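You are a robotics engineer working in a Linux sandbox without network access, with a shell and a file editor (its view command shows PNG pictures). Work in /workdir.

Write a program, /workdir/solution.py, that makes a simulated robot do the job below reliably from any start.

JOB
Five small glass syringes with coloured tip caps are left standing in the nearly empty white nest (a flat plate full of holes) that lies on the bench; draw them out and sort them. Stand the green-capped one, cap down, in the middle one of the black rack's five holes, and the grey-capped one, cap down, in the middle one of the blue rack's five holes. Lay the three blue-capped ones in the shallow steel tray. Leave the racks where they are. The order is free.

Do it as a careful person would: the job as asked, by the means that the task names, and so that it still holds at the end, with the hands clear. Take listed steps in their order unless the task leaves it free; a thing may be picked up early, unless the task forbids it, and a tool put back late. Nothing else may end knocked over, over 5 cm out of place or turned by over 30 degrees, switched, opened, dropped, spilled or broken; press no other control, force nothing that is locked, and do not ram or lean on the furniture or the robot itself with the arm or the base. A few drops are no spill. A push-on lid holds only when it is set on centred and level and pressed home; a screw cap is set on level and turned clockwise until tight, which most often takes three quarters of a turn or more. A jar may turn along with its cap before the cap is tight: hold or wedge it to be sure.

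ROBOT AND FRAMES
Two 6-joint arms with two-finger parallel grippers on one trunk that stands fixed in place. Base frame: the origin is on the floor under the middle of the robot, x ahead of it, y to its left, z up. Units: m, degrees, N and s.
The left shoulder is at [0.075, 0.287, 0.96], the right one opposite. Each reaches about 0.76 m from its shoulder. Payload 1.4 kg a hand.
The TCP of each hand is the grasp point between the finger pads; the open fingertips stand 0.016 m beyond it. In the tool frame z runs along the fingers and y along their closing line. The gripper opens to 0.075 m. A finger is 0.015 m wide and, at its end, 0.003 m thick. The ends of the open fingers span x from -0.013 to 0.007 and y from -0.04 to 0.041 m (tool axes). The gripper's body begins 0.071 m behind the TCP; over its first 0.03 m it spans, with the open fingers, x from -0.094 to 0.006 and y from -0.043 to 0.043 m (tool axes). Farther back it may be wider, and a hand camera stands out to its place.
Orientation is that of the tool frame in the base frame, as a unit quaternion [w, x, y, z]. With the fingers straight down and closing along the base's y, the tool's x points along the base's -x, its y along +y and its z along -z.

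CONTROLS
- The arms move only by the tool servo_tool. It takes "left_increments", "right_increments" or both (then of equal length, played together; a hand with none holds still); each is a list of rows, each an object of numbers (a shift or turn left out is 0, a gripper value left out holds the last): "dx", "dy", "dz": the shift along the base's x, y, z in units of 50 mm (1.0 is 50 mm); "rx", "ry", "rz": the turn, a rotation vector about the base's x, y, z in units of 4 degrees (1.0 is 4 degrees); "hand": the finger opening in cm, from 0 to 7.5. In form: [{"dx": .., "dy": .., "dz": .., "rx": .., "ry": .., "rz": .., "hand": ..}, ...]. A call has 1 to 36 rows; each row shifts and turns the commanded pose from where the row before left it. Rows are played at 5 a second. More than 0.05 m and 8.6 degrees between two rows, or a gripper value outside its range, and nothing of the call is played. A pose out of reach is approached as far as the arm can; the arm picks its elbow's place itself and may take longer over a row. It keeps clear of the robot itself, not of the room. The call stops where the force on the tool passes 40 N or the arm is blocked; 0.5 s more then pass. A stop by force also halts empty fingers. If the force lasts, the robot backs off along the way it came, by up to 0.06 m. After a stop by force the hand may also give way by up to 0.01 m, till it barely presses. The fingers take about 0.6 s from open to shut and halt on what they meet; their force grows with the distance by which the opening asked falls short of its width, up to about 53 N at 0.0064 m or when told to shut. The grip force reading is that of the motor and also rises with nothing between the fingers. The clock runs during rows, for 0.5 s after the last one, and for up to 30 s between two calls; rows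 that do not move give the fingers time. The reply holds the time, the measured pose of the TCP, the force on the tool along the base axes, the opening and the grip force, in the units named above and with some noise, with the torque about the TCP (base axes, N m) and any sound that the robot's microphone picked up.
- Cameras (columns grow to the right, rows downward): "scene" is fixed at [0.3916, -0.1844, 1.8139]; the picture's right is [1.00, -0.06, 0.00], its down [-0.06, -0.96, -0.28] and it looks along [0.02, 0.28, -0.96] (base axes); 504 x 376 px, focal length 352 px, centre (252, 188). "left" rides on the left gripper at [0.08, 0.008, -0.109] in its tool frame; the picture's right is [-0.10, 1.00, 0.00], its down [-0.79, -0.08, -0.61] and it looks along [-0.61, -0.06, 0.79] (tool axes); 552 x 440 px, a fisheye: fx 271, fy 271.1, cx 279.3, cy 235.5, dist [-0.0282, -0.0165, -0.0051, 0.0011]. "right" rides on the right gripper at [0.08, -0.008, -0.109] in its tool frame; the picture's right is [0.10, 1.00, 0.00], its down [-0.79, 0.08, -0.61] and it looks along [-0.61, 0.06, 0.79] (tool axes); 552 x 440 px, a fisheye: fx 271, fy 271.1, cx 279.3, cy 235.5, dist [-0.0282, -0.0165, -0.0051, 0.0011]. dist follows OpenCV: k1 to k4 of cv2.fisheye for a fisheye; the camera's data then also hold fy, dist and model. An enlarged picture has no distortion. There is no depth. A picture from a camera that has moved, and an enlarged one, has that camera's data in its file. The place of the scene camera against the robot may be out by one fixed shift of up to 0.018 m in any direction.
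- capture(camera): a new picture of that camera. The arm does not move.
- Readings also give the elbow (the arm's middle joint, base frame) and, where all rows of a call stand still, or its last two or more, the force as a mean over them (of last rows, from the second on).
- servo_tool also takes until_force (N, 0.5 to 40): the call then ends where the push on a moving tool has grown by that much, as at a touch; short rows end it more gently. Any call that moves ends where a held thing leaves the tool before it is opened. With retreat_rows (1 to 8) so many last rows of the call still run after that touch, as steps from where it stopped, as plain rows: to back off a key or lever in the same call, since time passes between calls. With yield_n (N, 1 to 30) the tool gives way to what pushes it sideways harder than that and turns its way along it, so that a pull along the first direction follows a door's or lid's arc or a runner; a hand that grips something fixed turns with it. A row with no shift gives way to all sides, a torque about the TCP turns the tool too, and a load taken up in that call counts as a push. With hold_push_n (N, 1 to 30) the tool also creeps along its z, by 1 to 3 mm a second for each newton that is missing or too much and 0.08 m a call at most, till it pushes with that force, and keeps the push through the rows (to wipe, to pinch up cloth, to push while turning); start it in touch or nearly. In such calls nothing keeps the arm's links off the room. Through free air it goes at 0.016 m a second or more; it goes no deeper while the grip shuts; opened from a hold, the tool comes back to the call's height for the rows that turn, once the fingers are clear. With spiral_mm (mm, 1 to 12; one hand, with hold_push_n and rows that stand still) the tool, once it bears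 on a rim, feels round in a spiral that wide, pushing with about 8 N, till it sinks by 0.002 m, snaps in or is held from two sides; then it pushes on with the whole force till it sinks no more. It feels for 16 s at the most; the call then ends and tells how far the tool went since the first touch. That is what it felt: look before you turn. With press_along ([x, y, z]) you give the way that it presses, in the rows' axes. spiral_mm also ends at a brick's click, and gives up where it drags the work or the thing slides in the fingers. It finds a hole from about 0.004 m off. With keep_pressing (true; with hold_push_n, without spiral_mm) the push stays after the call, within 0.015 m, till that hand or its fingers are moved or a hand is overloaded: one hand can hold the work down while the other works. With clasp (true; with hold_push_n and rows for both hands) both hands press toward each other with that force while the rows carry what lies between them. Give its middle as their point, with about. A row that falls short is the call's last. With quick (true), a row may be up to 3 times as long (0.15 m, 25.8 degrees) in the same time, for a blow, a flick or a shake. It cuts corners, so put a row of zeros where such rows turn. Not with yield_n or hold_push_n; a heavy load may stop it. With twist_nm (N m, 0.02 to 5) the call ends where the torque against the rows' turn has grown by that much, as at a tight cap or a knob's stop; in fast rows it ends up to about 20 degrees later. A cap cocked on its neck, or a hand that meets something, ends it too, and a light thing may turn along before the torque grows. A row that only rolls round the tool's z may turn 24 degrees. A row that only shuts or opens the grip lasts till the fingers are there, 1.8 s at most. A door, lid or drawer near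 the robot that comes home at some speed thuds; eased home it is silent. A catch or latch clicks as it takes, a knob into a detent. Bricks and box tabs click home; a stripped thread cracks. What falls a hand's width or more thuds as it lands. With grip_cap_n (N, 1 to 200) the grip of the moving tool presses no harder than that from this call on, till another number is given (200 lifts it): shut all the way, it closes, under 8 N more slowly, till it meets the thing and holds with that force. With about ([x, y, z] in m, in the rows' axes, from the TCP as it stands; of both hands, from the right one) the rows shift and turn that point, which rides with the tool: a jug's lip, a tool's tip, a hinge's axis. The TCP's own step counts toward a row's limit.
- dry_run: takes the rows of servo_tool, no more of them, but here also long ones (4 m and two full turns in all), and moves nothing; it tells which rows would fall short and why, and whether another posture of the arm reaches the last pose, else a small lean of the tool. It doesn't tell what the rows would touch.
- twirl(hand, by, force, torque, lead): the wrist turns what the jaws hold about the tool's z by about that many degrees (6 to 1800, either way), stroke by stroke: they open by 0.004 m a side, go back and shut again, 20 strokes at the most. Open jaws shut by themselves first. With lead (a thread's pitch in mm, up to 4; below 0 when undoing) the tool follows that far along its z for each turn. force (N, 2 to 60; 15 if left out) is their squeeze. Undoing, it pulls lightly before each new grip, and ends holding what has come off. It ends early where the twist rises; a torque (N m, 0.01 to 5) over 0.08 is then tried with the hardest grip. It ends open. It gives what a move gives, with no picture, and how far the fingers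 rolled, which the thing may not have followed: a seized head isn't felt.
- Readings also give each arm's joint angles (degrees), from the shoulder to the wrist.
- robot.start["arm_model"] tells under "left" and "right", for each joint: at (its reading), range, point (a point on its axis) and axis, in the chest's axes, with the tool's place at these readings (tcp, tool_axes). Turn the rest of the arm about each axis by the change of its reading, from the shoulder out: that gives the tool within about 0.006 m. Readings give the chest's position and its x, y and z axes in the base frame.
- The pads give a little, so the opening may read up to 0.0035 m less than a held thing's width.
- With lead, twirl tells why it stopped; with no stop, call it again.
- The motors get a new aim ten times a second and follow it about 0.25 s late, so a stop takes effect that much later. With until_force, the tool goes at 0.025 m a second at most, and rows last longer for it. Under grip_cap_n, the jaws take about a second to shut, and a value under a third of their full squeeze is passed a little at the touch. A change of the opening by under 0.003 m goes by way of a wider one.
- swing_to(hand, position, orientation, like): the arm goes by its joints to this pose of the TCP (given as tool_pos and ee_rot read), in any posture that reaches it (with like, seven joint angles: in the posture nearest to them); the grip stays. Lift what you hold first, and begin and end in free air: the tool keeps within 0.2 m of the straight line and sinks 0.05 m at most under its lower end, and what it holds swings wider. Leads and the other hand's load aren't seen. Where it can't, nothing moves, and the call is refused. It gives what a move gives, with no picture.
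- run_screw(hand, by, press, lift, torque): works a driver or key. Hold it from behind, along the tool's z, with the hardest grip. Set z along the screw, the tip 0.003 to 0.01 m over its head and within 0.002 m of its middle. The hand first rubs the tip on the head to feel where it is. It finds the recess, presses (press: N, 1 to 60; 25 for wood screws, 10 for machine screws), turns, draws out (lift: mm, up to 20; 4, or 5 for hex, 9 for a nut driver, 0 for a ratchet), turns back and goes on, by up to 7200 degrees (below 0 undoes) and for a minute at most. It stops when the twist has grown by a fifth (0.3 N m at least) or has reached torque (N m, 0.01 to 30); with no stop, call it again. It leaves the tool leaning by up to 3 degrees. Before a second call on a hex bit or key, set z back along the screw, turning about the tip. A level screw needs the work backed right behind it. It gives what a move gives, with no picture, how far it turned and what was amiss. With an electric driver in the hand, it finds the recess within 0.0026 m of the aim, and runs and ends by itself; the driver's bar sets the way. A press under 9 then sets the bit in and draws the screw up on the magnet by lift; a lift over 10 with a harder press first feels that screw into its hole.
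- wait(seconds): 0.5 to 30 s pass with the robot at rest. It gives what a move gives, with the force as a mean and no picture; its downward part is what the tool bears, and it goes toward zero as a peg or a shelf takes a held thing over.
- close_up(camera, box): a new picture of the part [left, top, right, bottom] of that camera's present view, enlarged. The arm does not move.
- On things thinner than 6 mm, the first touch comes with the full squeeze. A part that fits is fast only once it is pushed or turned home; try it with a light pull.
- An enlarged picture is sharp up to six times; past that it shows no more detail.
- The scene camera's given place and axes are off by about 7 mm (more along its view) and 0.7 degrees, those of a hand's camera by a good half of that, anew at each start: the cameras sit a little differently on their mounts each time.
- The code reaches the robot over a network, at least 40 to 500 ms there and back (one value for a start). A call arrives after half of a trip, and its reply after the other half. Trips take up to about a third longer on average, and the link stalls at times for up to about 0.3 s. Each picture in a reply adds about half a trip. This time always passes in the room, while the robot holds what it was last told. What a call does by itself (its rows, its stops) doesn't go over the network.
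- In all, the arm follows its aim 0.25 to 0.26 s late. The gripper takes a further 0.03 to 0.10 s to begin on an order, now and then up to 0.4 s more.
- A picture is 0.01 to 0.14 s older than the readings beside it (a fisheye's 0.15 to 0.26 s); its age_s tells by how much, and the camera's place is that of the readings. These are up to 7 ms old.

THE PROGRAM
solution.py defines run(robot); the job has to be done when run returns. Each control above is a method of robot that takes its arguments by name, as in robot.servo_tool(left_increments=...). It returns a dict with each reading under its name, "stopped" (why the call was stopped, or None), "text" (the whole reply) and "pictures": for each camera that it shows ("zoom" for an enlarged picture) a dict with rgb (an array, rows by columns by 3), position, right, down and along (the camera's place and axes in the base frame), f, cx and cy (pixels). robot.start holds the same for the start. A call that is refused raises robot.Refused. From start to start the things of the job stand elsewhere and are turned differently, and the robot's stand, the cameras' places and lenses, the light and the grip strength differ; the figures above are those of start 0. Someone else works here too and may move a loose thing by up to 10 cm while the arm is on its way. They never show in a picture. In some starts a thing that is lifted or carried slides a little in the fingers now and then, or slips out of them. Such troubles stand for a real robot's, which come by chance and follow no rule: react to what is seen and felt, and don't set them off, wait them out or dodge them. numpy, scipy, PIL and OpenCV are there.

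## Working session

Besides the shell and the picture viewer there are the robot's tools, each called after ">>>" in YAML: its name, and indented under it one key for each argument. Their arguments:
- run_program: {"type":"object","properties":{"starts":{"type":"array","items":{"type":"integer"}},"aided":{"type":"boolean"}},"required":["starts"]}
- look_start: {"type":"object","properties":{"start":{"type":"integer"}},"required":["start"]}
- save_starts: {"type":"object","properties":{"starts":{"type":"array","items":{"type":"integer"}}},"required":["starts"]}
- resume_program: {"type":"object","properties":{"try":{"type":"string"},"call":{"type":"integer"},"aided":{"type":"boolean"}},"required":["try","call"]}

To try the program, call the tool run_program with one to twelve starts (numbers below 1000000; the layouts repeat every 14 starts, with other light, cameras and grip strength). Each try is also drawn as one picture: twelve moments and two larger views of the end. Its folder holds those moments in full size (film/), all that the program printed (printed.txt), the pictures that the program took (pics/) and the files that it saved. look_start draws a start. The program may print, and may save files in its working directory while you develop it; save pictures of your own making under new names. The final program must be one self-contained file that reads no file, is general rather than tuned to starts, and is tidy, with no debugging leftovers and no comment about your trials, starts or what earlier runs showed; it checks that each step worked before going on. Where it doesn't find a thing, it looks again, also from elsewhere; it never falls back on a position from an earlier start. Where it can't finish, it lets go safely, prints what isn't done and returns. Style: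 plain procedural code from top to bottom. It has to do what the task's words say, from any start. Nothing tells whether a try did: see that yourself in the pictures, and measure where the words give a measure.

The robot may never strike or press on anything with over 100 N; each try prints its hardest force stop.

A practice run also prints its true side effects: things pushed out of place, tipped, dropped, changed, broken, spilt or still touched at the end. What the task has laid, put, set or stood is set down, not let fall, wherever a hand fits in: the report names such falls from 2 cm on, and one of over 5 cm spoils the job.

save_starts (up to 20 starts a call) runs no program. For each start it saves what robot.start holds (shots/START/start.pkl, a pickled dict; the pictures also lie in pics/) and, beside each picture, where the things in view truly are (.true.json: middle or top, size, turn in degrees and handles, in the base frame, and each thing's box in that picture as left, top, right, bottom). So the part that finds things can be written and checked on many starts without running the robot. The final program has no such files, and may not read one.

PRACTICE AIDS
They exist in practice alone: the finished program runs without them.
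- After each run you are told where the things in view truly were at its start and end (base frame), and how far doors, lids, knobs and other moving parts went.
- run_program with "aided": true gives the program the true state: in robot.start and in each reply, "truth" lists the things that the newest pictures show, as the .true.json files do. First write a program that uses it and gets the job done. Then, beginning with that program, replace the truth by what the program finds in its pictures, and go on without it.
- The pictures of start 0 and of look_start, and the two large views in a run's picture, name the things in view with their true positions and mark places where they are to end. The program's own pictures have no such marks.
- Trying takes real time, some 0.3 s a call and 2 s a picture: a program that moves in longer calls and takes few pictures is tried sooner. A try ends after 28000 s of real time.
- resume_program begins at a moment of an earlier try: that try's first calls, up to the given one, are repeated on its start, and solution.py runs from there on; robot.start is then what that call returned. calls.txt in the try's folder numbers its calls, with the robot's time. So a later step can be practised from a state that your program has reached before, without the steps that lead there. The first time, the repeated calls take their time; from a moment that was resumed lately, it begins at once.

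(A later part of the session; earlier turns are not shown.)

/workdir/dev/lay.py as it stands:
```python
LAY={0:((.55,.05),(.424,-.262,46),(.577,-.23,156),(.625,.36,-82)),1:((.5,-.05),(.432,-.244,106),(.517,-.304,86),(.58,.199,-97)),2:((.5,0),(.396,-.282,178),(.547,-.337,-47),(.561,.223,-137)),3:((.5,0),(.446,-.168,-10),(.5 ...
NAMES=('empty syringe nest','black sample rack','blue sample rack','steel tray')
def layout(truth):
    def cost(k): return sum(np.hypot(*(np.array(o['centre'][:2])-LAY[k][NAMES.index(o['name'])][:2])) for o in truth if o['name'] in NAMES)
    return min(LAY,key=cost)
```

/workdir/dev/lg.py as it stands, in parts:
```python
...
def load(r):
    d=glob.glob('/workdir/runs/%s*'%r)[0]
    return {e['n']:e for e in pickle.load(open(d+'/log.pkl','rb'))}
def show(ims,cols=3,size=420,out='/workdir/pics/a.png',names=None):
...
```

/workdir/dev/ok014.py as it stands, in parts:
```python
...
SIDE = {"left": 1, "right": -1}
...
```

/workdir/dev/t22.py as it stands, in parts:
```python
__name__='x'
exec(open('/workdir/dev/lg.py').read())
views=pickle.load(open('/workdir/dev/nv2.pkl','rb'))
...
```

>>> run_program:
  starts: [0,2,3,4,5,6,7,8]
  aided: true

```text
start 0: the program ran to its end; ended at 158 s after 102 calls; force stops 0; side effects: none; picture: runs/015_start0/film.png
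truly, at the start (base frame, m): green capped syringe middle [0.525, -0.028, 0.832], turned -90.0 degrees; black sample rack hole 3 top [0.424, -0.262, 0.805], turned 46.0 degrees; grey capped syringe middle [0.575, -0.011, 0.832], turned -90.0 degrees; blue sample rack hole 3 top [0.577, -0.23, 0.805], turned 156.0 degrees; blue capped syringe middle [0.525, 0.076, 0.832], turned -90.0 degrees; steel tray middle [0.625, 0.36, 0.809], turned -82.0 degrees; blue capped syringe middle [0.555, 0.093, 0.832], turned -90.0 degrees; blue capped syringe middle [0.585, 0.076, 0.832], turned -90.0 degrees; black sample rack middle [0.424, -0.262, 0.817], turned 46.0 degrees; blue sample rack middle [0.577, -0.23, 0.817], turned 156.0 degrees; empty syringe nest middle [0.55, 0.05, 0.808], turned -90.0 degrees
truly, at the end (base frame, m): green capped syringe middle [0.424, -0.263, 0.837], turned -127.0 degrees; black sample rack hole 3 top [0.424, -0.262, 0.805], turned 46.0 degrees; grey capped syringe middle [0.577, -0.229, 0.837], turned -96.0 degrees; blue sample rack hole 3 top [0.577, -0.23, 0.805], turned 156.0 degrees; blue capped syringe middle [0.525, 0.076, 0.832], turned -90.0 degrees; steel tray middle [0.625, 0.36, 0.809], turned -82.0 degrees; blue capped syringe middle [0.555, 0.093, 0.832], turned -90.0 degrees; blue capped syringe middle [0.585, 0.076, 0.832], turned -90.0 degrees; empty syringe nest middle [0.55, 0.05, 0.808], turned -90.0 degrees; syringe middle [0.883, 0.064, 0.884], turned -90.0 degrees; syringe middle [0.883, 0.099, 0.884], turned -90.0 degrees; syringe middle [0.893, 0.081, 0.884], turned -90.0 degrees; syringe middle [0.893, 0.047, 0.884], turned -90.0 degrees; blue sample rack middle [0.577, -0.23, 0.817], turned 156.0 degrees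; syringe middle [0.893, 0.116, 0.884], turned -90.0 degrees; row lifter switch middle [0.462, -0.645, 0.888], turned to 45.0 degrees (shut -45.0, open 45.0)
truly, parts that move: row lifter switch turns from -45 (shut) to 45 (open) degrees: 45 at the start, 45 to 45 on the way, 45 at the end; nest stops switch turns from -45 (shut) to 45 (open) degrees: -45 at the start, -45 to -45 on the way, -45 at the end; red emergency stop button slides from 0 (shut) to 7 (open) mm: 0 at the start, 0 to 0 on the way, 0 at the end; blue reset button slides from 0 (shut) to 4 (open) mm: -0 at the start, -0 to -0 on the way, -0 at the end; front belt switch turns from -50 (shut) to 50 (open) degrees: 0 at the start, 0 to 0 on the way, 0 at the end
the {colour} cap did not show from close by")
RuntimeError: the blue cap did not show from close by

start 2: the program ran to its end; ended at 247 s after 172 calls; force stops 0; side effects: none; picture: runs/015_start2/film.png
truly, at the start (base frame, m): green capped syringe middle [0.475, -0.078, 0.832], turned -90.0 degrees; black sample rack hole 3 top [0.396, -0.282, 0.805], turned 178.0 degrees; grey capped syringe middle [0.525, -0.061, 0.832], turned -90.0 degrees; blue sample rack hole 3 top [0.547, -0.337, 0.805], turned -47.0 degrees; blue capped syringe middle [0.475, 0.026, 0.832], turned -90.0 degrees; steel tray middle [0.561, 0.223, 0.809], turned -137.0 degrees; blue capped syringe middle [0.505, 0.043, 0.832], turned -90.0 degrees; blue capped syringe middle [0.535, 0.026, 0.832], turned -90.0 degrees; black sample rack middle [0.396, -0.282, 0.817], turned 178.0 degrees; empty syringe nest middle [0.5, 0.0, 0.808], turned -90.0 degrees; blue sample rack middle [0.547, -0.337, 0.817], turned -47.0 degrees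; green pot lid middle [0.675, -0.33, 0.879], turned -90.0 degrees
truly, at the end (base frame, m): green capped syringe middle [0.395, -0.283, 0.837], turned -116.0 degrees; black sample rack hole 3 top [0.396, -0.282, 0.805], turned 178.0 degrees; grey capped syringe middle [0.547, -0.337, 0.837], turned -123.0 degrees; blue sample rack hole 3 top [0.547, -0.337, 0.805], turned -47.0 degrees; blue capped syringe middle [0.561, 0.225, 0.81], turned -96.0 degrees; steel tray middle [0.561, 0.223, 0.809], turned -137.0 degrees; blue capped syringe middle [0.585, 0.249, 0.81], turned -82.0 degrees; blue capped syringe middle [0.53, 0.196, 0.81], turned -101.0 degrees; black sample rack middle [0.396, -0.282, 0.817], turned 178.0 degrees; batch record pad middle [0.41, 0.7, 0.804], turned -87.0 degrees; blue sample rack middle [0.547, -0.337, 0.817], turned -47.0 degrees; pre-inked stamp middle [0.535, 0.67, 0.833], turned -84.0 degrees
truly, parts that move: row lifter switch turns from -45 (shut) to 45 (open) degrees: 45 at the start, 45 to 45 on the way, 45 at the end; red emergency stop button slides from 0 (shut) to 7 (open) mm: 0 at the start, 0 to 0 on the way, 0 at the end; nest stops switch turns from -45 (shut) to 45 (open) degrees: -45 at the start, -45 to -45 on the way, -45 at the end; blue reset button slides from 0 (shut) to 4 (open) mm: -0 at the start, -0 to -0 on the way, -0 at the end

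start 3: the program ran to its end; ended at 282 s after 179 calls; force stops 0; side effects: none; picture: runs/015_start3/film.png
truly, at the start (base frame, m): green capped syringe middle [0.475, -0.078, 0.832], turned -90.0 degrees; black sample rack hole 3 top [0.446, -0.168, 0.805], turned -10.0 degrees; grey capped syringe middle [0.525, -0.061, 0.832], turned -90.0 degrees; blue sample rack hole 3 top [0.549, -0.344, 0.805], turned -21.0 degrees; blue capped syringe middle [0.475, 0.026, 0.832], turned -90.0 degrees; steel tray middle [0.464, 0.293, 0.809], turned 125.0 degrees; blue capped syringe middle [0.505, 0.043, 0.832], turned -90.0 degrees; blue capped syringe middle [0.535, 0.026, 0.832], turned -90.0 degrees; black sample rack middle [0.446, -0.168, 0.817], turned -10.0 degrees; empty syringe nest middle [0.5, 0.0, 0.808], turned -90.0 degrees; blue sample rack middle [0.549, -0.344, 0.817], turned -21.0 degrees; green pot lid middle [0.675, -0.33, 0.879], turned -90.0 degrees
truly, at the end (base frame, m): green capped syringe middle [0.447, -0.167, 0.837], turned -99.0 degrees; black sample rack hole 3 top [0.446, -0.168, 0.805], turned -10.0 degrees; grey capped syringe middle [0.549, -0.345, 0.837], turned -113.0 degrees; blue sample rack hole 3 top [0.549, -0.344, 0.805], turned -21.0 degrees; blue capped syringe middle [0.459, 0.29, 0.81], turned -88.0 degrees; steel tray middle [0.464, 0.296, 0.809], turned 125.0 degrees; blue capped syringe middle [0.436, 0.328, 0.81], turned -81.0 degrees; blue capped syringe middle [0.484, 0.262, 0.81], turned -95.0 degrees; batch record pad middle [0.41, 0.7, 0.804], turned -87.0 degrees; blue sample rack middle [0.549, -0.344, 0.817], turned -21.0 degrees; black sample rack middle [0.446, -0.168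, 0.817], turned -10.0 degrees; pre-inked stamp middle [0.535, 0.67, 0.833], turned -84.0 degrees
truly, parts that move: row lifter switch turns from -45 (shut) to 45 (open) degrees: 45 at the start, 45 to 45 on the way, 45 at the end; red emergency stop button slides from 0 (shut) to 7 (open) mm: 0 at the start, 0 to 0 on the way, 0 at the end; nest stops switch turns from -45 (shut) to 45 (open) degrees: -45 at the start, -45 to -45 on the way, -45 at the end; blue reset button slides from 0 (shut) to 4 (open) mm: -0 at the start, -0 to -0 on the way, -0 at the end; green start button slides from 0 (shut) to 4 (open) mm: -0 at the start, -0 to -0 on the way, -0 at the end; left cupboard door turns from 0 (shut) to 100 (open) degrees: 0 at the start, 0 to 0 on the way, 0 at the end; leak tester lid turns from 0 (shut) to 105 (open) degrees: -0 at the start, -0 to -0 on the way, -0 at the end

start 4: the program ran to its end; ended at 304 s after 184 calls; force stops 0; side effects: none; picture: runs/015_start4/film.png
truly, at the start (base frame, m): green capped syringe middle [0.425, -0.128, 0.832], turned -90.0 degrees; black sample rack hole 3 top [0.377, -0.383, 0.805], turned 101.0 degrees; grey capped syringe middle [0.475, -0.111, 0.832], turned -90.0 degrees; blue sample rack hole 3 top [0.472, -0.308, 0.805], turned -84.0 degrees; blue capped syringe middle [0.425, -0.024, 0.832], turned -90.0 degrees; steel tray middle [0.5, 0.278, 0.809], turned 20.0 degrees; blue capped syringe middle [0.455, -0.007, 0.832], turned -90.0 degrees; blue capped syringe middle [0.485, -0.024, 0.832], turned -90.0 degrees; black sample rack middle [0.377, -0.383, 0.817], turned 101.0 degrees; blue sample rack middle [0.472, -0.308, 0.817], turned -84.0 degrees; empty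 syringe nest middle [0.45, -0.05, 0.808], turned -90.0 degrees; green pot lid middle [0.625, -0.38, 0.879], turned -90.0 degrees; quality sample pot middle [0.625, -0.38, 0.841], turned -90.0 degrees; batch record pad middle [0.36, 0.65, 0.804], turned -87.0 degrees; green start button middle [0.58, 0.568, 0.86], slid to -0.0 (shut 0.0, open 0.004); pre-inked stamp middle [0.485, 0.62, 0.833], turned -84.0 degrees
truly, at the end (base frame, m): green capped syringe middle [0.377, -0.383, 0.837], turned -122.0 degrees; black sample rack hole 3 top [0.377, -0.383, 0.805], turned 101.0 degrees; grey capped syringe middle [0.472, -0.309, 0.837], turned -116.0 degrees; blue sample rack hole 3 top [0.472, -0.308, 0.805], turned -84.0 degrees; blue capped syringe middle [0.498, 0.277, 0.81], turned -88.0 degrees; steel tray middle [0.5, 0.278, 0.809], turned 20.0 degrees; blue capped syringe middle [0.498, 0.3, 0.81], turned -86.0 degrees; blue capped syringe middle [0.497, 0.25, 0.81], turned -93.0 degrees; black sample rack middle [0.377, -0.383, 0.817], turned 101.0 degrees; batch record pad middle [0.36, 0.65, 0.804], turned -87.0 degrees; blue sample rack middle [0.472, -0.308, 0.817], turned -84.0 degrees; pre-inked stamp middle [0.485, 0.62, 0.833], turned -84.0 degrees; green start button middle [0.58, 0.568, 0.86], slid to -0.0 (shut 0.0, open 0.004); green pot lid middle [0.625, -0.38, 0.879], turned -90.0 degrees; quality sample pot middle [0.625, -0.38, 0.841], turned -90.0 degrees; red pot lid middle [0.65, -0.5, 0.879], turned -90.0 degrees
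truly, parts that move: green start button slides from 0 (shut) to 4 (open) mm: -0 at the start, -0 to -0 on the way, -0 at the end; row lifter switch turns from -45 (shut) to 45 (open) degrees: 45 at the start, 45 to 45 on the way, 45 at the end; red emergency stop button slides from 0 (shut) to 7 (open) mm: 0 at the start, 0 to 0 on the way, 0 at the end; check scale tare button slides from 0 (shut) to 2 (open) mm: -0 at the start, -0 to -0 on the way, -0 at the end; nest stops switch turns from -45 (shut) to 45 (open) degrees: -45 at the start, -45 to -45 on the way, -45 at the end; leak tester lid turns from 0 (shut) to 105 (open) degrees: -0 at the start, -0 to -0 on the way, -0 at the end; top left drawer slides from 0 (shut) to 360 (open) mm: 0 at the start, 0 to 0 on the way, 0 at the end

start 5: the program ran to its end; ended at 261 s after 184 calls; force stops 0; side effects: none; picture: runs/015_start5/film.png
truly, at the start (base frame, m): green capped syringe middle [0.475, -0.128, 0.832], turned -90.0 degrees; black sample rack hole 3 top [0.398, -0.25, 0.805], turned -139.0 degrees; grey capped syringe middle [0.525, -0.111, 0.832], turned -90.0 degrees; blue sample rack hole 3 top [0.581, -0.329, 0.805], turned -77.0 degrees; blue capped syringe middle [0.475, -0.024, 0.832], turned -90.0 degrees; steel tray middle [0.42, 0.234, 0.809], turned -45.0 degrees; blue capped syringe middle [0.505, -0.007, 0.832], turned -90.0 degrees; blue capped syringe middle [0.535, -0.024, 0.832], turned -90.0 degrees; black sample rack middle [0.398, -0.25, 0.817], turned -139.0 degrees; empty syringe nest middle [0.5, -0.05, 0.808], turned -90.0 degrees; blue sample rack middle [0.581, -0.329, 0.817], turned -77.0 degrees
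truly, at the end (base frame, m): green capped syringe middle [0.397, -0.251, 0.837], turned -104.0 degrees; black sample rack hole 3 top [0.398, -0.25, 0.805], turned -139.0 degrees; grey capped syringe middle [0.581, -0.329, 0.837], turned -115.0 degrees; blue sample rack hole 3 top [0.581, -0.329, 0.805], turned -77.0 degrees; blue capped syringe middle [0.413, 0.243, 0.81], turned -91.0 degrees; steel tray middle [0.422, 0.237, 0.809], turned -44.0 degrees; blue capped syringe middle [0.416, 0.262, 0.81], turned -90.0 degrees; blue capped syringe middle [0.405, 0.209, 0.81], turned -102.0 degrees; batch record pad middle [0.41, 0.65, 0.804], turned -87.0 degrees; black sample rack middle [0.398, -0.25, 0.817], turned -139.0 degrees; pre-inked stamp middle [0.535, 0.62, 0.833], turned -84.0 degrees; red emergency stop button middle [0.507, -0.745, 0.907], slid to 0.0 (shut 0.0, open 0.007); blue sample rack middle [0.581, -0.329, 0.817], turned -77.0 degrees; green start button middle [0.63, 0.568, 0.86], slid to -0.0 (shut 0.0, open 0.004)
truly, parts that move: check scale tare button slides from 0 (shut) to 2 (open) mm: -0 at the start, -0 to -0 on the way, -0 at the end; green start button slides from 0 (shut) to 4 (open) mm: -0 at the start, -0 to -0 on the way, -0 at the end; row lifter switch turns from -45 (shut) to 45 (open) degrees: 45 at the start, 45 to 45 on the way, 45 at the end; red emergency stop button slides from 0 (shut) to 7 (open) mm: 0 at the start, 0 to 0 on the way, 0 at the end; nest stops switch turns from -45 (shut) to 45 (open) degrees: -45 at the start, -45 to -45 on the way, -45 at the end; left cupboard door turns from 0 (shut) to 100 (open) degrees: 0 at the start, 0 to 0 on the way, 0 at the end

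start 6: the program ran to its end; ended at 245 s after 176 calls; force stops 0; side effects: none; picture: runs/015_start6/film.png
truly, at the start (base frame, m): green capped syringe middle [0.475, -0.078, 0.832], turned -90.0 degrees; black sample rack hole 3 top [0.421, -0.218, 0.805], turned -84.0 degrees; grey capped syringe middle [0.525, -0.061, 0.832], turned -90.0 degrees; blue sample rack hole 3 top [0.525, -0.29, 0.805], turned -94.0 degrees; blue capped syringe middle [0.475, 0.026, 0.832], turned -90.0 degrees; steel tray middle [0.47, 0.276, 0.809], turned 45.0 degrees; blue capped syringe middle [0.505, 0.043, 0.832], turned -90.0 degrees; blue capped syringe middle [0.535, 0.026, 0.832], turned -90.0 degrees; row lifter switch middle [0.412, -0.695, 0.888], turned to 45.0 degrees (shut -45.0, open 45.0); empty syringe nest middle [0.5, 0.0, 0.808], turned -90.0 degrees; red emergency stop button middle [0.507, -0.695, 0.907], slid to 0.0 (shut 0.0, open 0.007); black sample rack middle [0.421, -0.218, 0.817], turned -84.0 degrees; nest stops switch middle [0.412, -0.785, 0.888], turned to -45.0 degrees (shut -45.0, open 45.0); blue sample rack middle [0.525, -0.29, 0.817], turned -94.0 degrees; blue reset button middle [0.505, -0.785, 0.885], slid to -0.0 (shut 0.0, open 0.004)
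truly, at the end (base frame, m): green capped syringe middle [0.42, -0.218, 0.837], turned -106.0 degrees; black sample rack hole 3 top [0.421, -0.218, 0.805], turned -84.0 degrees; grey capped syringe middle [0.526, -0.29, 0.837], turned -116.0 degrees; blue sample rack hole 3 top [0.525, -0.29, 0.805], turned -94.0 degrees; blue capped syringe middle [0.462, 0.274, 0.81], turned -91.0 degrees; steel tray middle [0.47, 0.276, 0.809], turned 45.0 degrees; blue capped syringe middle [0.492, 0.302, 0.81], turned -88.0 degrees; blue capped syringe middle [0.433, 0.248, 0.81], turned -97.0 degrees; black sample rack middle [0.421, -0.218, 0.817], turned -84.0 degrees; blue sample rack middle [0.525, -0.29, 0.817], turned -94.0 degrees; pre-inked stamp middle [0.535, 0.67, 0.833], turned -84.0 degrees
truly, parts that move: row lifter switch turns from -45 (shut) to 45 (open) degrees: 45 at the start, 45 to 45 on the way, 45 at the end; red emergency stop button slides from 0 (shut) to 7 (open) mm: 0 at the start, 0 to 0 on the way, 0 at the end; nest stops switch turns from -45 (shut) to 45 (open) degrees: -45 at the start, -45 to -45 on the way, -45 at the end; blue reset button slides from 0 (shut) to 4 (open) mm: -0 at the start, -0 to -0 on the way, -0 at the end; green start button slides from 0 (shut) to 4 (open) mm: -0 at the start, -0 to -0 on the way, -0 at the end; left cupboard door turns from 0 (shut) to 100 (open) degrees: 0 at the start, 0 to 0 on the way, 0 at the end

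start 7: the program ran to its end; ended at 294 s after 176 calls; force stops 0; side effects: none; picture: runs/015_start7/film.png
truly, at the start (base frame, m): green capped syringe middle [0.525, -0.128, 0.832], turned -90.0 degrees; black sample rack hole 3 top [0.463, -0.318, 0.805], turned -125.0 degrees; grey capped syringe middle [0.575, -0.111, 0.832], turned -90.0 degrees; blue sample rack hole 3 top [0.578, -0.288, 0.805], turned 104.0 degrees; blue capped syringe middle [0.525, -0.024, 0.832], turned -90.0 degrees; steel tray middle [0.541, 0.199, 0.809], turned 23.0 degrees; blue capped syringe middle [0.555, -0.007, 0.832], turned -90.0 degrees; blue capped syringe middle [0.585, -0.024, 0.832], turned -90.0 degrees; black sample rack middle [0.463, -0.318, 0.817], turned -125.0 degrees; blue sample rack middle [0.578, -0.288, 0.817], turned 104.0 degrees; empty syringe nest middle [0.55, -0.05, 0.808], turned -90.0 degrees
truly, at the end (base frame, m): green capped syringe middle [0.463, -0.32, 0.837], turned -111.0 degrees; black sample rack hole 3 top [0.463, -0.318, 0.805], turned -125.0 degrees; grey capped syringe middle [0.579, -0.288, 0.837], turned -109.0 degrees; blue sample rack hole 3 top [0.578, -0.288, 0.805], turned 104.0 degrees; blue capped syringe middle [0.536, 0.208, 0.81], turned -98.0 degrees; steel tray middle [0.541, 0.199, 0.809], turned 23.0 degrees; blue capped syringe middle [0.539, 0.226, 0.81], turned -97.0 degrees; blue capped syringe middle [0.527, 0.175, 0.81], turned -104.0 degrees; black sample rack middle [0.463, -0.318, 0.817], turned -125.0 degrees; blue sample rack middle [0.578, -0.288, 0.817], turned 104.0 degrees; red emergency stop button middle [0.557, -0.745, 0.907], slid to 0.0 (shut 0.0, open 0.007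)
truly, parts that move: row lifter switch turns from -45 (shut) to 45 (open) degrees: 45 at the start, 45 to 45 on the way, 45 at the end; red emergency stop button slides from 0 (shut) to 7 (open) mm: 0 at the start, 0 to 0 on the way, 0 at the end; green start button slides from 0 (shut) to 4 (open) mm: -0 at the start, -0 to -0 on the way, -0 at the end; front conveyor belt slides from -1 (shut) to 1 (open) mm: 0 at the start, 0 to 0 on the way, 0 at the end

start 8: the program ran to its end; ended at 265 s after 176 calls; force stops 0; side effects: none; picture: runs/015_start8/film.png
truly, at the start (base frame, m): green capped syringe middle [0.425, -0.128, 0.832], turned -90.0 degrees; black sample rack hole 3 top [0.367, -0.361, 0.805], turned 178.0 degrees; grey capped syringe middle [0.475, -0.111, 0.832], turned -90.0 degrees; blue sample rack hole 3 top [0.397, -0.26, 0.805], turned 144.0 degrees; blue capped syringe middle [0.425, -0.024, 0.832], turned -90.0 degrees; steel tray middle [0.421, 0.153, 0.809], turned -159.0 degrees; blue capped syringe middle [0.455, -0.007, 0.832], turned -90.0 degrees; blue capped syringe middle [0.485, -0.024, 0.832], turned -90.0 degrees; blue sample rack middle [0.397, -0.26, 0.817], turned 144.0 degrees; black sample rack middle [0.367, -0.361, 0.817], turned 178.0 degrees; empty syringe nest middle [0.45, -0.05, 0.808], turned -90.0 degrees; green pot lid middle [0.625, -0.38, 0.879], turned -90.0 degrees; quality sample pot middle [0.625, -0.38, 0.841], turned -90.0 degrees
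truly, at the end (base frame, m): green capped syringe middle [0.366, -0.361, 0.837], turned -128.0 degrees; black sample rack hole 3 top [0.367, -0.361, 0.805], turned 178.0 degrees; grey capped syringe middle [0.397, -0.261, 0.837], turned -109.0 degrees; blue sample rack hole 3 top [0.397, -0.26, 0.805], turned 144.0 degrees; blue capped syringe middle [0.412, 0.163, 0.81], turned -101.0 degrees; steel tray middle [0.421, 0.153, 0.809], turned -159.0 degrees; blue capped syringe middle [0.456, 0.178, 0.81], turned -116.0 degrees; blue capped syringe middle [0.404, 0.131, 0.81], turned -113.0 degrees; black sample rack middle [0.367, -0.361, 0.817], turned 178.0 degrees; blue sample rack middle [0.397, -0.26, 0.817], turned 144.0 degrees; row lifter switch middle [0.362, -0.745, 0.888], turned to 45.0 degrees (shut -45.0, open 45.0); red emergency stop button middle [0.457, -0.745, 0.907], slid to 0.0 (shut 0.0, open 0.007); nest stops switch middle [0.362, -0.835, 0.888], turned to -45.0 degrees (shut -45.0, open 45.0); green pot lid middle [0.625, -0.38, 0.879], turned -90.0 degrees; quality sample pot middle [0.625, -0.38, 0.841], turned -90.0 degrees; red pot lid middle [0.65, -0.5, 0.879], turned -90.0 degrees
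truly, parts that move: green start button slides from 0 (shut) to 4 (open) mm: -0 at the start, -0 to -0 on the way, -0 at the end; row lifter switch turns from -45 (shut) to 45 (open) degrees: 45 at the start, 45 to 45 on the way, 45 at the end; red emergency stop button slides from 0 (shut) to 7 (open) mm: 0 at the start, 0 to 0 on the way, 0 at the end; nest stops switch turns from -45 (shut) to 45 (open) degrees: -45 at the start, -45 to -45 on the way, -45 at the end; left cupboard door turns from 0 (shut) to 100 (open) degrees: 0 at the start, 0 to 0 on the way, 0 at the end
```

```bash
cd /workdir
cat > dev/sm.py <<'E'
import sys,glob,re,ast,numpy as np
for d in sorted(glob.glob('/workdir/runs/%s*'%sys.argv[1])):
    T=open(d+'/trace.txt').read().split('\n'); print('==',d.split('/')[-1],T[-2][:60])
    for l in T:
        if any(k in l for k in ('MOVED','SOUND','Error','TROUBLE','NOTE')): print('  ',l[:170])
        m=re.search(r'held fl \[(.*?)\] tip \[(.*?)\] (\[.*?\])',l)
        if m:
            f=np.array(m[1].split(),float); t=np.array(m[2].split(),float); q=ast.literal_eval(m[3])
            if np.linalg.norm(f)>1.6 or np.linalg.norm(t)>5 or q[0]<.5 or q[1]<.4: print('  ',l[:150])
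    print('   grips',[l.split()[4][3:] for l in T if 'GRIP 0 ' in l],'plans',[l.split('PLAN')[1].replace('  ',' ') for l in T if 'PLAN' in l],'racklooks',sum('RACK' in l for l in T))
E
python dev/sm.py 015; tail -22 runs/015_start0/trace.txt | head -14 | cut -c1-160
```

```text
== 015_start0 
   36 65s   held fl [0.3 0.2 0.4] tip [-3.7 -0.5  2.8] [0.62, 0.35] [([0.423, -0.263, 0.849], 1, 0.817)]
   38 67s   held fl [0.3 0.2 0.5] tip [-4.5 -0.5  3.3] [0.62, 0.38] [([0.423, -0.263, 0.839], 1, 0.807)]
   40 69s   held fl [0.3 0.2 0.5] tip [-5.8 -0.4  3.9] [0.41, 0.38] [([0.424, -0.263, 0.837], 0, 0.805)]
   72 116s   held fl [-4.3 -0.1 -6.6] tip [-2.9  1.2 -7.5] [0.58, 0.49] [([0.572, -0.231, 0.882], 3, 0.85)]
   88 133s   held fl [ 0.   0.2 -0. ] tip [-4.7  1.5  2.7] [0.65, 0.5] [([0.575, -0.231, 0.852], 3, 0.819)]
   90 135s   held fl [0.1 0.2 0.1] tip [-6.9  1.6  4. ] [0.72, 0.41] [([0.575, -0.23, 0.84], 3, 0.807)]
   92 137s   held fl [0.9 1.8 1.3] tip [-6.1  1.8  5.2] [0.7, 0.41] [([0.577, -0.229, 0.837], 0, 0.805)]
       raise RuntimeError(f"the {colour} cap did not show from close by")
   RuntimeError: the blue cap did not show from close by
   grips ['156', '161'] plans [' 3 [33. 0.]', ' 16 [33. 0.]', ' 66 [40. 0.]'] racklooks 17
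== 015_start2 172 247s   move l goal [ 223.1  463.  1000.1] err [0.9 0.6 2
   38 62s   held fl [-0.  0. -0.] tip [-0.3 -1.4  0.1] [0.29, 0.45] [([0.395, -0.283, 0.837], 0, 0.805)]
   88 118s   held fl [-0.  0. -0.] tip [ 1.  -0.2 -0.7] [0.43, 0.41] [([0.547, -0.337, 0.837], 0, 0.805)]
   110 150s   held fl [ 4.7 -0.   5.6] tip [-1.2 -0.4  9.9] [0.51, 0.45] [([0.551, 0.211, 0.918], 1, 0.886)]
   grips ['152', '158', '153', '161', '157'] plans [' 3 [33. 0.]', ' 16 [33. 0.]', ' 63 [40. 0.]', ' 75 [40. 0.]', ' 66 [40. 0.]'] racklooks 20
== 015_start3 179 282s   move l goal [223.3 463.1 999.9] err [-2.7 -0.9  1
   49 78s   held fl [-0. -0. -0.] tip [ 4.  -0.7 -3. ] [0.85, 0.37] [([0.446, -0.167, 0.839], 1, 0.807)]
   51 80s   held fl [-0. -0. -0.] tip [ 3.6 -0.7 -2.7] [0.49, 0.37] [([0.447, -0.167, 0.837], 0, 0.805)]
   75 116s   held fl [-0.2 -0.  -0.4] tip [-1.7 -1.3  0.5] [0.71, 0.34] [([0.548, -0.344, 0.884], 1, 0.851)]
   77 119s   held fl [-0.3 -0.  -0.4] tip [-1.5 -1.4  0.4] [0.72, 0.33] [([0.549, -0.344, 0.872], 1, 0.84)]
   79 121s   held fl [-0.4 -0.  -0.6] tip [-1.4 -1.3  0. ] [0.73, 0.33] [([0.548, -0.344, 0.862], 1, 0.829)]
   81 124s   held fl [-0.4 -0.  -0.6] tip [-1.4 -1.   0.1] [0.74, 0.34] [([0.551, -0.344, 0.852], 1, 0.82)]
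   83 126s   held fl [-0.4 -0.  -0.6] tip [-1.5 -1.   0.1] [0.76, 0.28] [([0.55, -0.344, 0.84], 1, 0.807)]
   85 128s   held fl [0.8 0.  1.3] tip [-0.2 -1.   2. ] [0.55, 0.3] [([0.549, -0.345, 0.837], 0, 0.805)]
   142 224s MOVED steel tray [0. 3. 0.]
   168 259s   held fl [5.8 0.  7. ] tip [-1.2  1.  12. ] [0.5, 0.38] [([0.535, 0.025, 0.917], 2, 0.885)]
   grips ['152', '155', '152', '157', '155'] plans [' 3 [33. 0.]', ' 16 [33. 0.]', ' 63 [40. 0.]', ' 75 [40. 0.]', ' 66 [40. 0.]'] racklooks 16
== 015_start4 184 304s   move l goal [ 223.  463. 1000.] err [1.  0.2 2.2]
   50 82s   held fl [-0.3  0.  -0.4] tip [ 1.3 -0.4 -1.5] [0.84, 0.36] [([0.378, -0.383, 0.837], 1, 0.805)]
   52 84s   held fl [-0.1  0.4 -0.3] tip [ 0.9 -0.4 -1. ] [0.59, 0.37] [([0.377, -0.383, 0.837], 0, 0.805)]
   92 141s   held fl [ 1.1 -1.   1.7] tip [ 0.6 -1.   2.1] [0.63, 0.42] [([0.472, -0.309, 0.837], 0, 0.805)]
   grips ['154', '155', '15', '156', '153'] plans [' 3 [33. 0.]', ' 16 [33. 0.]', ' 63 [40. 0.]', ' 75 [40. 0.]', ' 66 [40. 0.]'] racklooks 19
== 015_start5 184 261s   move l goal [ 222.9  462.9 1000.1] err [-0.6  1.5
   46 70s   held fl [-0. -0. -0.] tip [-5.2  0.3  3.1] [0.9, 0.32] [([0.398, -0.25, 0.838], 1, 0.806)]
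   48 71s   held fl [0.2 0.2 0.3] tip [-4.6  0.1  3.1] [0.65, 0.34] [([0.397, -0.251, 0.837], 0, 0.805)]
   90 121s   held fl [1.  0.2 1.5] tip [ 0.6 -0.4  1.8] [0.63, 0.45] [([0.581, -0.329, 0.837], 0, 0.805)]
   153 213s MOVED steel tray [2. 3. 0.]
   grips ['155', '154', '151', '154', '154'] plans [' 3 [33. 0.]', ' 16 [33. 0.]', ' 63 [40. 0.]', ' 75 [40. 0.]', ' 66 [40. 0.]'] racklooks 12
== 015_start6 176 244s   move l goal [ 222.9  463.  1000. ] err [-1.5  0.4
   44 66s   held fl [-0.  0. -0.] tip [ 2.7 -0.5 -1.9] [0.88, 0.39] [([0.42, -0.218, 0.838], 2, 0.806)]
   46 67s   held fl [-0.2 -0.6 -0.2] tip [ 1.   0.3 -1. ] [0.66, 0.37] [([0.42, -0.218, 0.837], 1, 0.805)]
   80 109s   held fl [-0. -0. -0.] tip [-5.  -0.1  2.8] [0.76, 0.56] [([0.526, -0.29, 0.849], 0, 0.817)]
   82 111s   held fl [-0. -0. -0.] tip [-0.3 -0.4  0.2] [0.8, 0.38] [([0.526, -0.29, 0.839], 0, 0.807)]
   84 113s   held fl [ 1.  -0.2  1.5] tip [ 1.3 -0.4  1.3] [0.58, 0.4] [([0.526, -0.29, 0.837], 0, 0.805)]
   grips ['157', '154', '159', '16', '154'] plans [' 3 [33. 0.]', ' 16 [33. 0.]', ' 63 [40. 0.]', ' 75 [40. 0.]', ' 66 [40. 0.]'] racklooks 13
== 015_start7 176 294s   move l goal [222.9 463.  999.9] err [0.3 1.2 1. ]
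   44 76s   held fl [-0.1  0.2 -0.1] tip [ 2.  -2.5 -1.6] [0.69, 0.36] [([0.462, -0.319, 0.838], 3, 0.806)]
   46 78s   held fl [ 0.1 -1.   0.3] tip [ 1.3 -2.  -0.5] [0.52, 0.36] [([0.463, -0.32, 0.837], 1, 0.805)]
   grips ['152', '151', '155', '155', '153'] plans [' 3 [33. 0.]', ' 16 [33. 0.]', ' 63 [40. 0.]', ' 75 [40. 0.]', ' 66 [40. 0.]'] racklooks 13
== 015_start8 176 265s   move l goal [ 223.   463.1 1000. ] err [-0.3  1.7
   36 62s   held fl [-0.  0. -0.] tip [ 0.2 -0.8 -0.1] [0.79, 0.38] [([0.367, -0.361, 0.86], 2, 0.828)]
   38 64s   held fl [-0.  0. -0.] tip [ 0.2 -0.5 -0.2] [0.78, 0.36] [([0.366, -0.361, 0.848], 2, 0.815)]
   40 66s   held fl [ 0. -0.  0.] tip [ 0.2 -0.5 -0.2] [0.75, 0.27] [([0.366, -0.36, 0.838], 2, 0.806)]
   42 68s   held fl [ 0. -0.  0.] tip [ 0.2 -0.5 -0.2] [0.41, 0.28] [([0.366, -0.361, 0.837], 2, 0.805)]
   86 124s   held fl [-0.9 -0.  -1.4] tip [ 0.2 -0.8 -2.1] [0.65, 0.43] [([0.397, -0.261, 0.837], 0, 0.805)]
   grips ['154', '157', '154', '154', '156'] plans [' 3 [33. 0.]', ' 16 [33. 0.]', ' 63 [40. 0.]', ' 75 [40. 0.]', ' 66 [40. 0.]'] racklooks 14
94 141s   move r goal [ 571.4 -228.   945. ] err [-0.7 -0.7  0.4] dq [-0.02, -0.58, 0.97, -0.75, -0.14, -0.08] w 0.0262
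95 146s   move r goal [ 223.1 -463.1 1000. ] err [-0.4  0.6  3.1] dq [-0.1, -0.56, -0.23, 0.28, 0.13, 0.24] w 0.0262
96 151s   move l goal [410.5 119.1 930. ] err [-0.1 -0.4 -1. ] dq [0.09, 0.42, -0.4, 0.41, -0.35, -0.03] w 0.04
97 151s CAL left [ 6.8  1.3 15. ]
98 153s   move l goal [481.6  82.5 950. ] err [ 1.2  0.3 -1.8] dq [0.08, 0.38, -0.18, -0.04, 0.05, -0.02] w 0.0748
99 153s   adopt nest tcp [471.   85.  941.7] off [-0.2  0.1  0.2  2.7 -1.5  3.6] place [537.4  43.3] -0.0
100 153s   adopt nest tcp [470.4  84.9 941.7] off [-0.2  0.1  0.1  2.8 -1.5  3.6] place [536.7  43.4] 0.0
100 153s STOCK {63: 'blue', 66: 'blue', 75: 'blue'}
100 153s PLAN 66 [40.  0.]
101 157s   move l goal [568.6  70.2 899.7] err [-0.5 -0.8  0.4] dq [-0.1, -0.11, 0.12, -0.08, 0.01, -0.02] w 0.026
102 157s   adopt nest tcp [566.5  68.9 899.9] off [-0.3  0.1  0.1  3.1 -1.8  3.9] place [536.4  43.7] 0.1
102 157s STOCK {63: 'blue', 75: 'blue'}
102 157s Traceback (most recent call last):
  File "solution.py", line 1009, in run
```

```bash
cd /workdir; cat > dev/v.py <<'E'
import sys
args=sys.argv[1:]; __name__='x'
exec(open('/workdir/dev/lg.py').read())
ims=[];names=[];cache={}
for a in args[2:]:
    r,ns=a.split(':'); L=cache.setdefault(r,load(r.replace('/','_start')+'/'))
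    for n in ns.split(','):
        v=L[int(n)]['view']['rgb']; ims.append(v[::-1,::-1].copy() if L[int(n)]['hand'] in SIDE else v); names.append(r+':'+n)
show(ims,int(args[0]),int(args[1]),names=names)
E
python dev/v.py 4 350 015/0:66,72,74,102 015/2:107,110 015/3:168,75; grep -E '^(6[4-9]|7[0-9]|8[0-9]) ' runs/015_start0/trace.txt | grep -E 'held|RACK' | cut -c1-150
```

```text
66 107s   held fl [0.1 0.  0.2] tip [-2.2  1.5  1.5] [0.62, 0.68] [([0.574, -0.01, 0.919], 4, 0.887)]
72 116s   held fl [-4.3 -0.1 -6.6] tip [-2.9  1.2 -7.5] [0.58, 0.49] [([0.572, -0.231, 0.882], 3, 0.85)]
72 116s RACK tip [ 6.1  3.3 56.9] flange [  3.3   3.9 119.8]
74 118s   held fl [-0.   0.2 -0.1] tip [-2.3  1.5  1.3] [0.6, 0.57] [([0.578, -0.231, 0.865], 3, 0.832)]
74 118s RACK tip [-2.6 -2.2 32. ] flange [-1.8  0.7 95. ]
76 120s   held fl [-0.   0.2 -0. ] tip [-2.2  1.5  1.3] [0.61, 0.58] [([0.575, -0.231, 0.867], 3, 0.835)]
76 120s RACK tip [ 0.1 -0.4 34. ] flange [ 0.7  2.2 97. ]
78 122s   held fl [-0.   0.2 -0. ] tip [-2.5  1.4  1.4] [0.6, 0.58] [([0.576, -0.231, 0.866], 3, 0.833)]
78 122s RACK tip [-1.4 -1.2 32.5] flange [-0.2  1.7 95.4]
80 124s   held fl [-0.   0.2 -0.1] tip [-2.5  1.4  1.4] [0.6, 0.56] [([0.574, -0.231, 0.866], 3, 0.834)]
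80 124s RACK tip [ 1.   0.3 33.2] flange [ 1.6  2.9 96.2]
82 126s   held fl [-0.   0.2 -0.1] tip [-2.5  1.5  1.4] [0.59, 0.61] [([0.575, -0.231, 0.873], 3, 0.84)]
82 126s RACK tip [-0.7 -0.7 39.5] flange [  0.1   2.1 102.5]
84 128s   held fl [-0.   0.2 -0.1] tip [-2.5  1.4  1.4] [0.57, 0.6] [([0.575, -0.231, 0.873], 3, 0.84)]
84 128s RACK tip [-0.2 -0.4 39.5] flange [  0.6   2.3 102.5]
86 130s   held fl [-0.   0.2 -0. ] tip [-2.4  1.4  1.4] [0.61, 0.55] [([0.574, -0.231, 0.863], 3, 0.831)]
86 130s RACK tip [ 0.7  0.2 30.3] flange [ 1.5  2.9 93.2]
88 133s   held fl [ 0.   0.2 -0. ] tip [-4.7  1.5  2.7] [0.65, 0.5] [([0.575, -0.231, 0.852], 3, 0.819)]
88 133s RACK tip [-2.2 -1.8 18.7] flange [ 0.6  2.3 81.5]Traceback (most recent call last):
  File "/workdir/dev/v.py", line 6, in <module>
    r,ns=a.split(':'); L=cache.setdefault(r,load(r.replace('/','_start')+'/'))
                                            ~~~~^^^^^^^^^^^^^^^^^^^^^^^^^^^^^
  File "<string>", line 7, in load
FileNotFoundError: [Errno 2] No such file or directory: '/workdir/runs/015_start0/film/log.pkl'
```

View /workdir/pics/a.png

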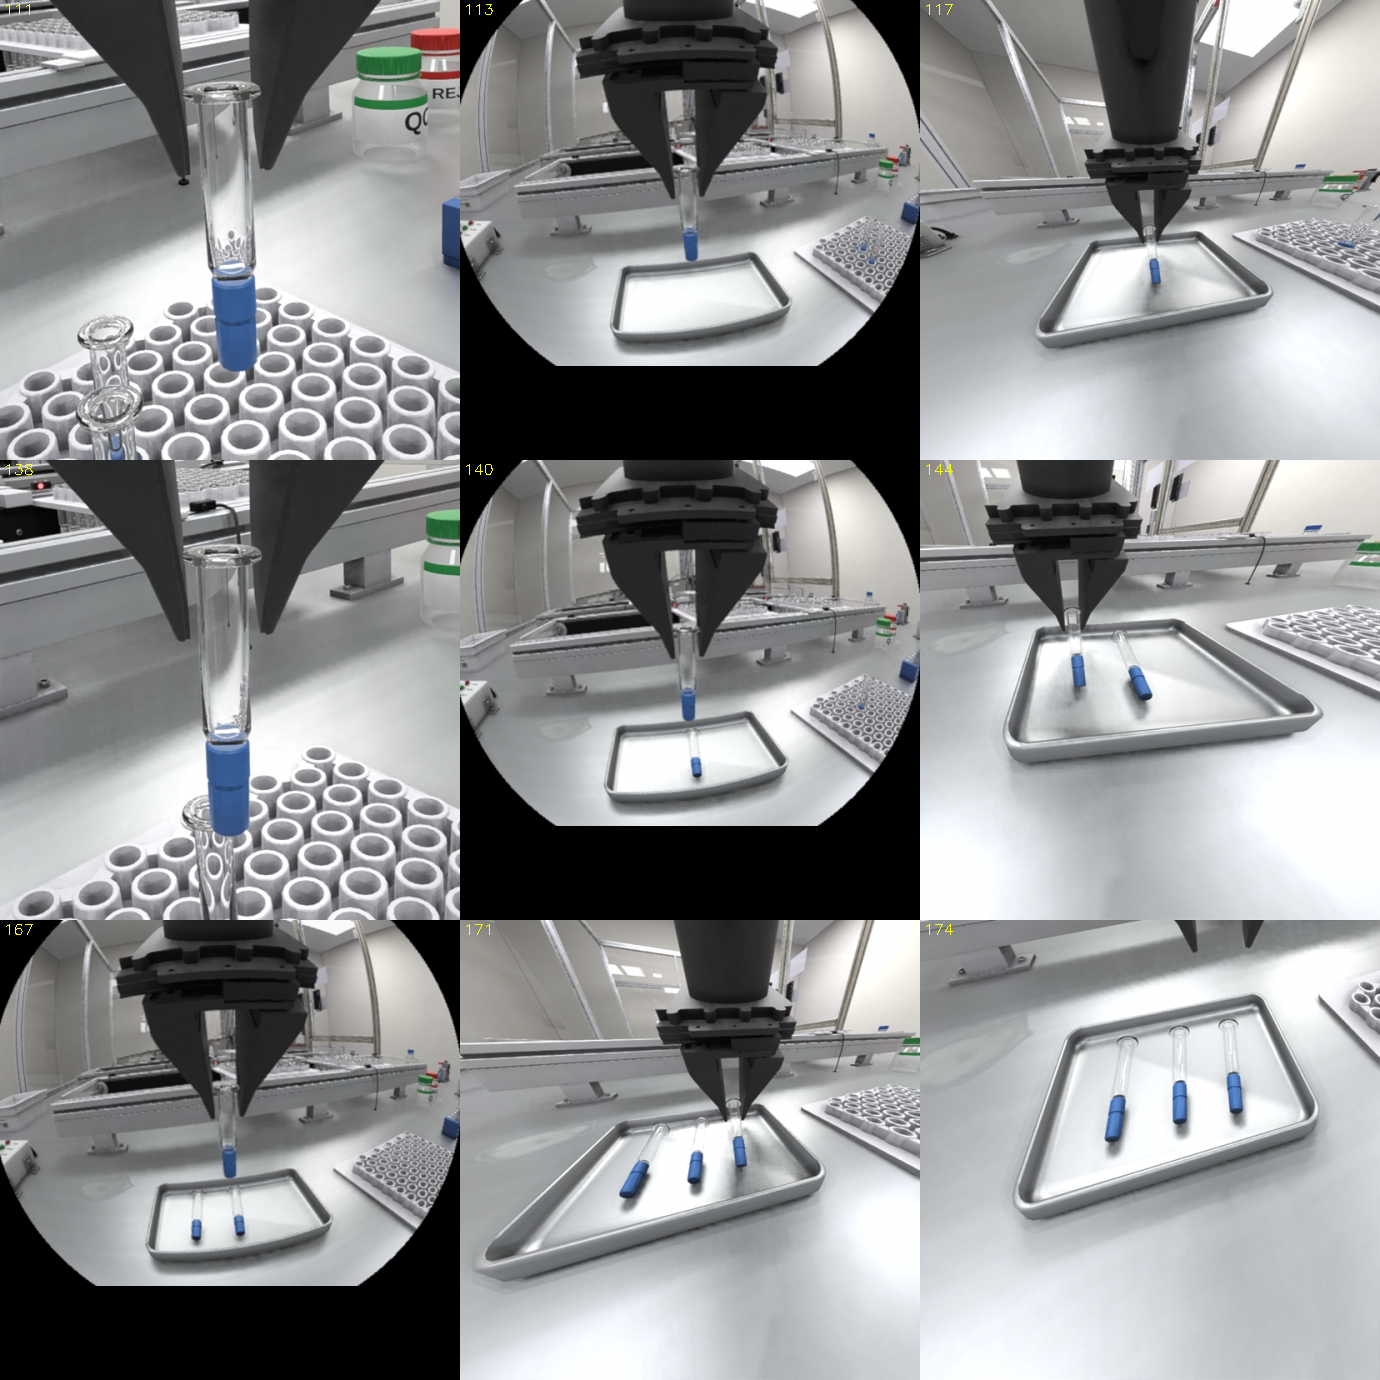

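```bash
cd /workdir; sed -i "s|load(r.replace('/','_start')+'/')|load(r)|" dev/v.py; python - <<'E'
s=open('/workdir/dev/lg.py').read()
s=s.replace("d=glob.glob('/workdir/runs/%s*'%r)[0]","d=glob.glob('/workdir/runs/'+(r.replace('/','_start') if '/' in r else r+'*'))[0]")
open('/workdir/dev/lg.py','w').write(s)
E
python dev/v.py 4 350 015/0:66,72,74,102 015/2:108,110 015/3:168,75 && echo ok
```

```text
Traceback (most recent call last):
  File "/workdir/dev/v.py", line 8, in <module>
    v=L[int(n)]['view']['rgb']; ims.append(v[::-1,::-1].copy() if L[int(n)]['hand'] in SIDE else v); names.append(r+':'+n)
      ~^^^^^^^^
KeyError: 108
```

```bash
cd /workdir; grep held runs/015_start2/trace.txt | sed -n 21,23p | cut -c1-100;  python dev/v.py 4 350 015/0:66,72,74,102 015/2:107,110 015/3:168,75 && echo ok
```

```text
86 116s   held fl [-0.  0. -0.] tip [-0.1 -0.1  0. ] [0.7, 0.4] [([0.547, -0.337, 0.84], 1, 0.807)]
88 118s   held fl [-0.  0. -0.] tip [ 1.  -0.2 -0.7] [0.43, 0.41] [([0.547, -0.337, 0.837], 0, 0.805
107 148s   held fl [ 0. -0.  0.] tip [ 0.1  0.1 -0. ] [0.86, 0.68] [([0.473, 0.027, 0.914], 0, 0.882
ok
```

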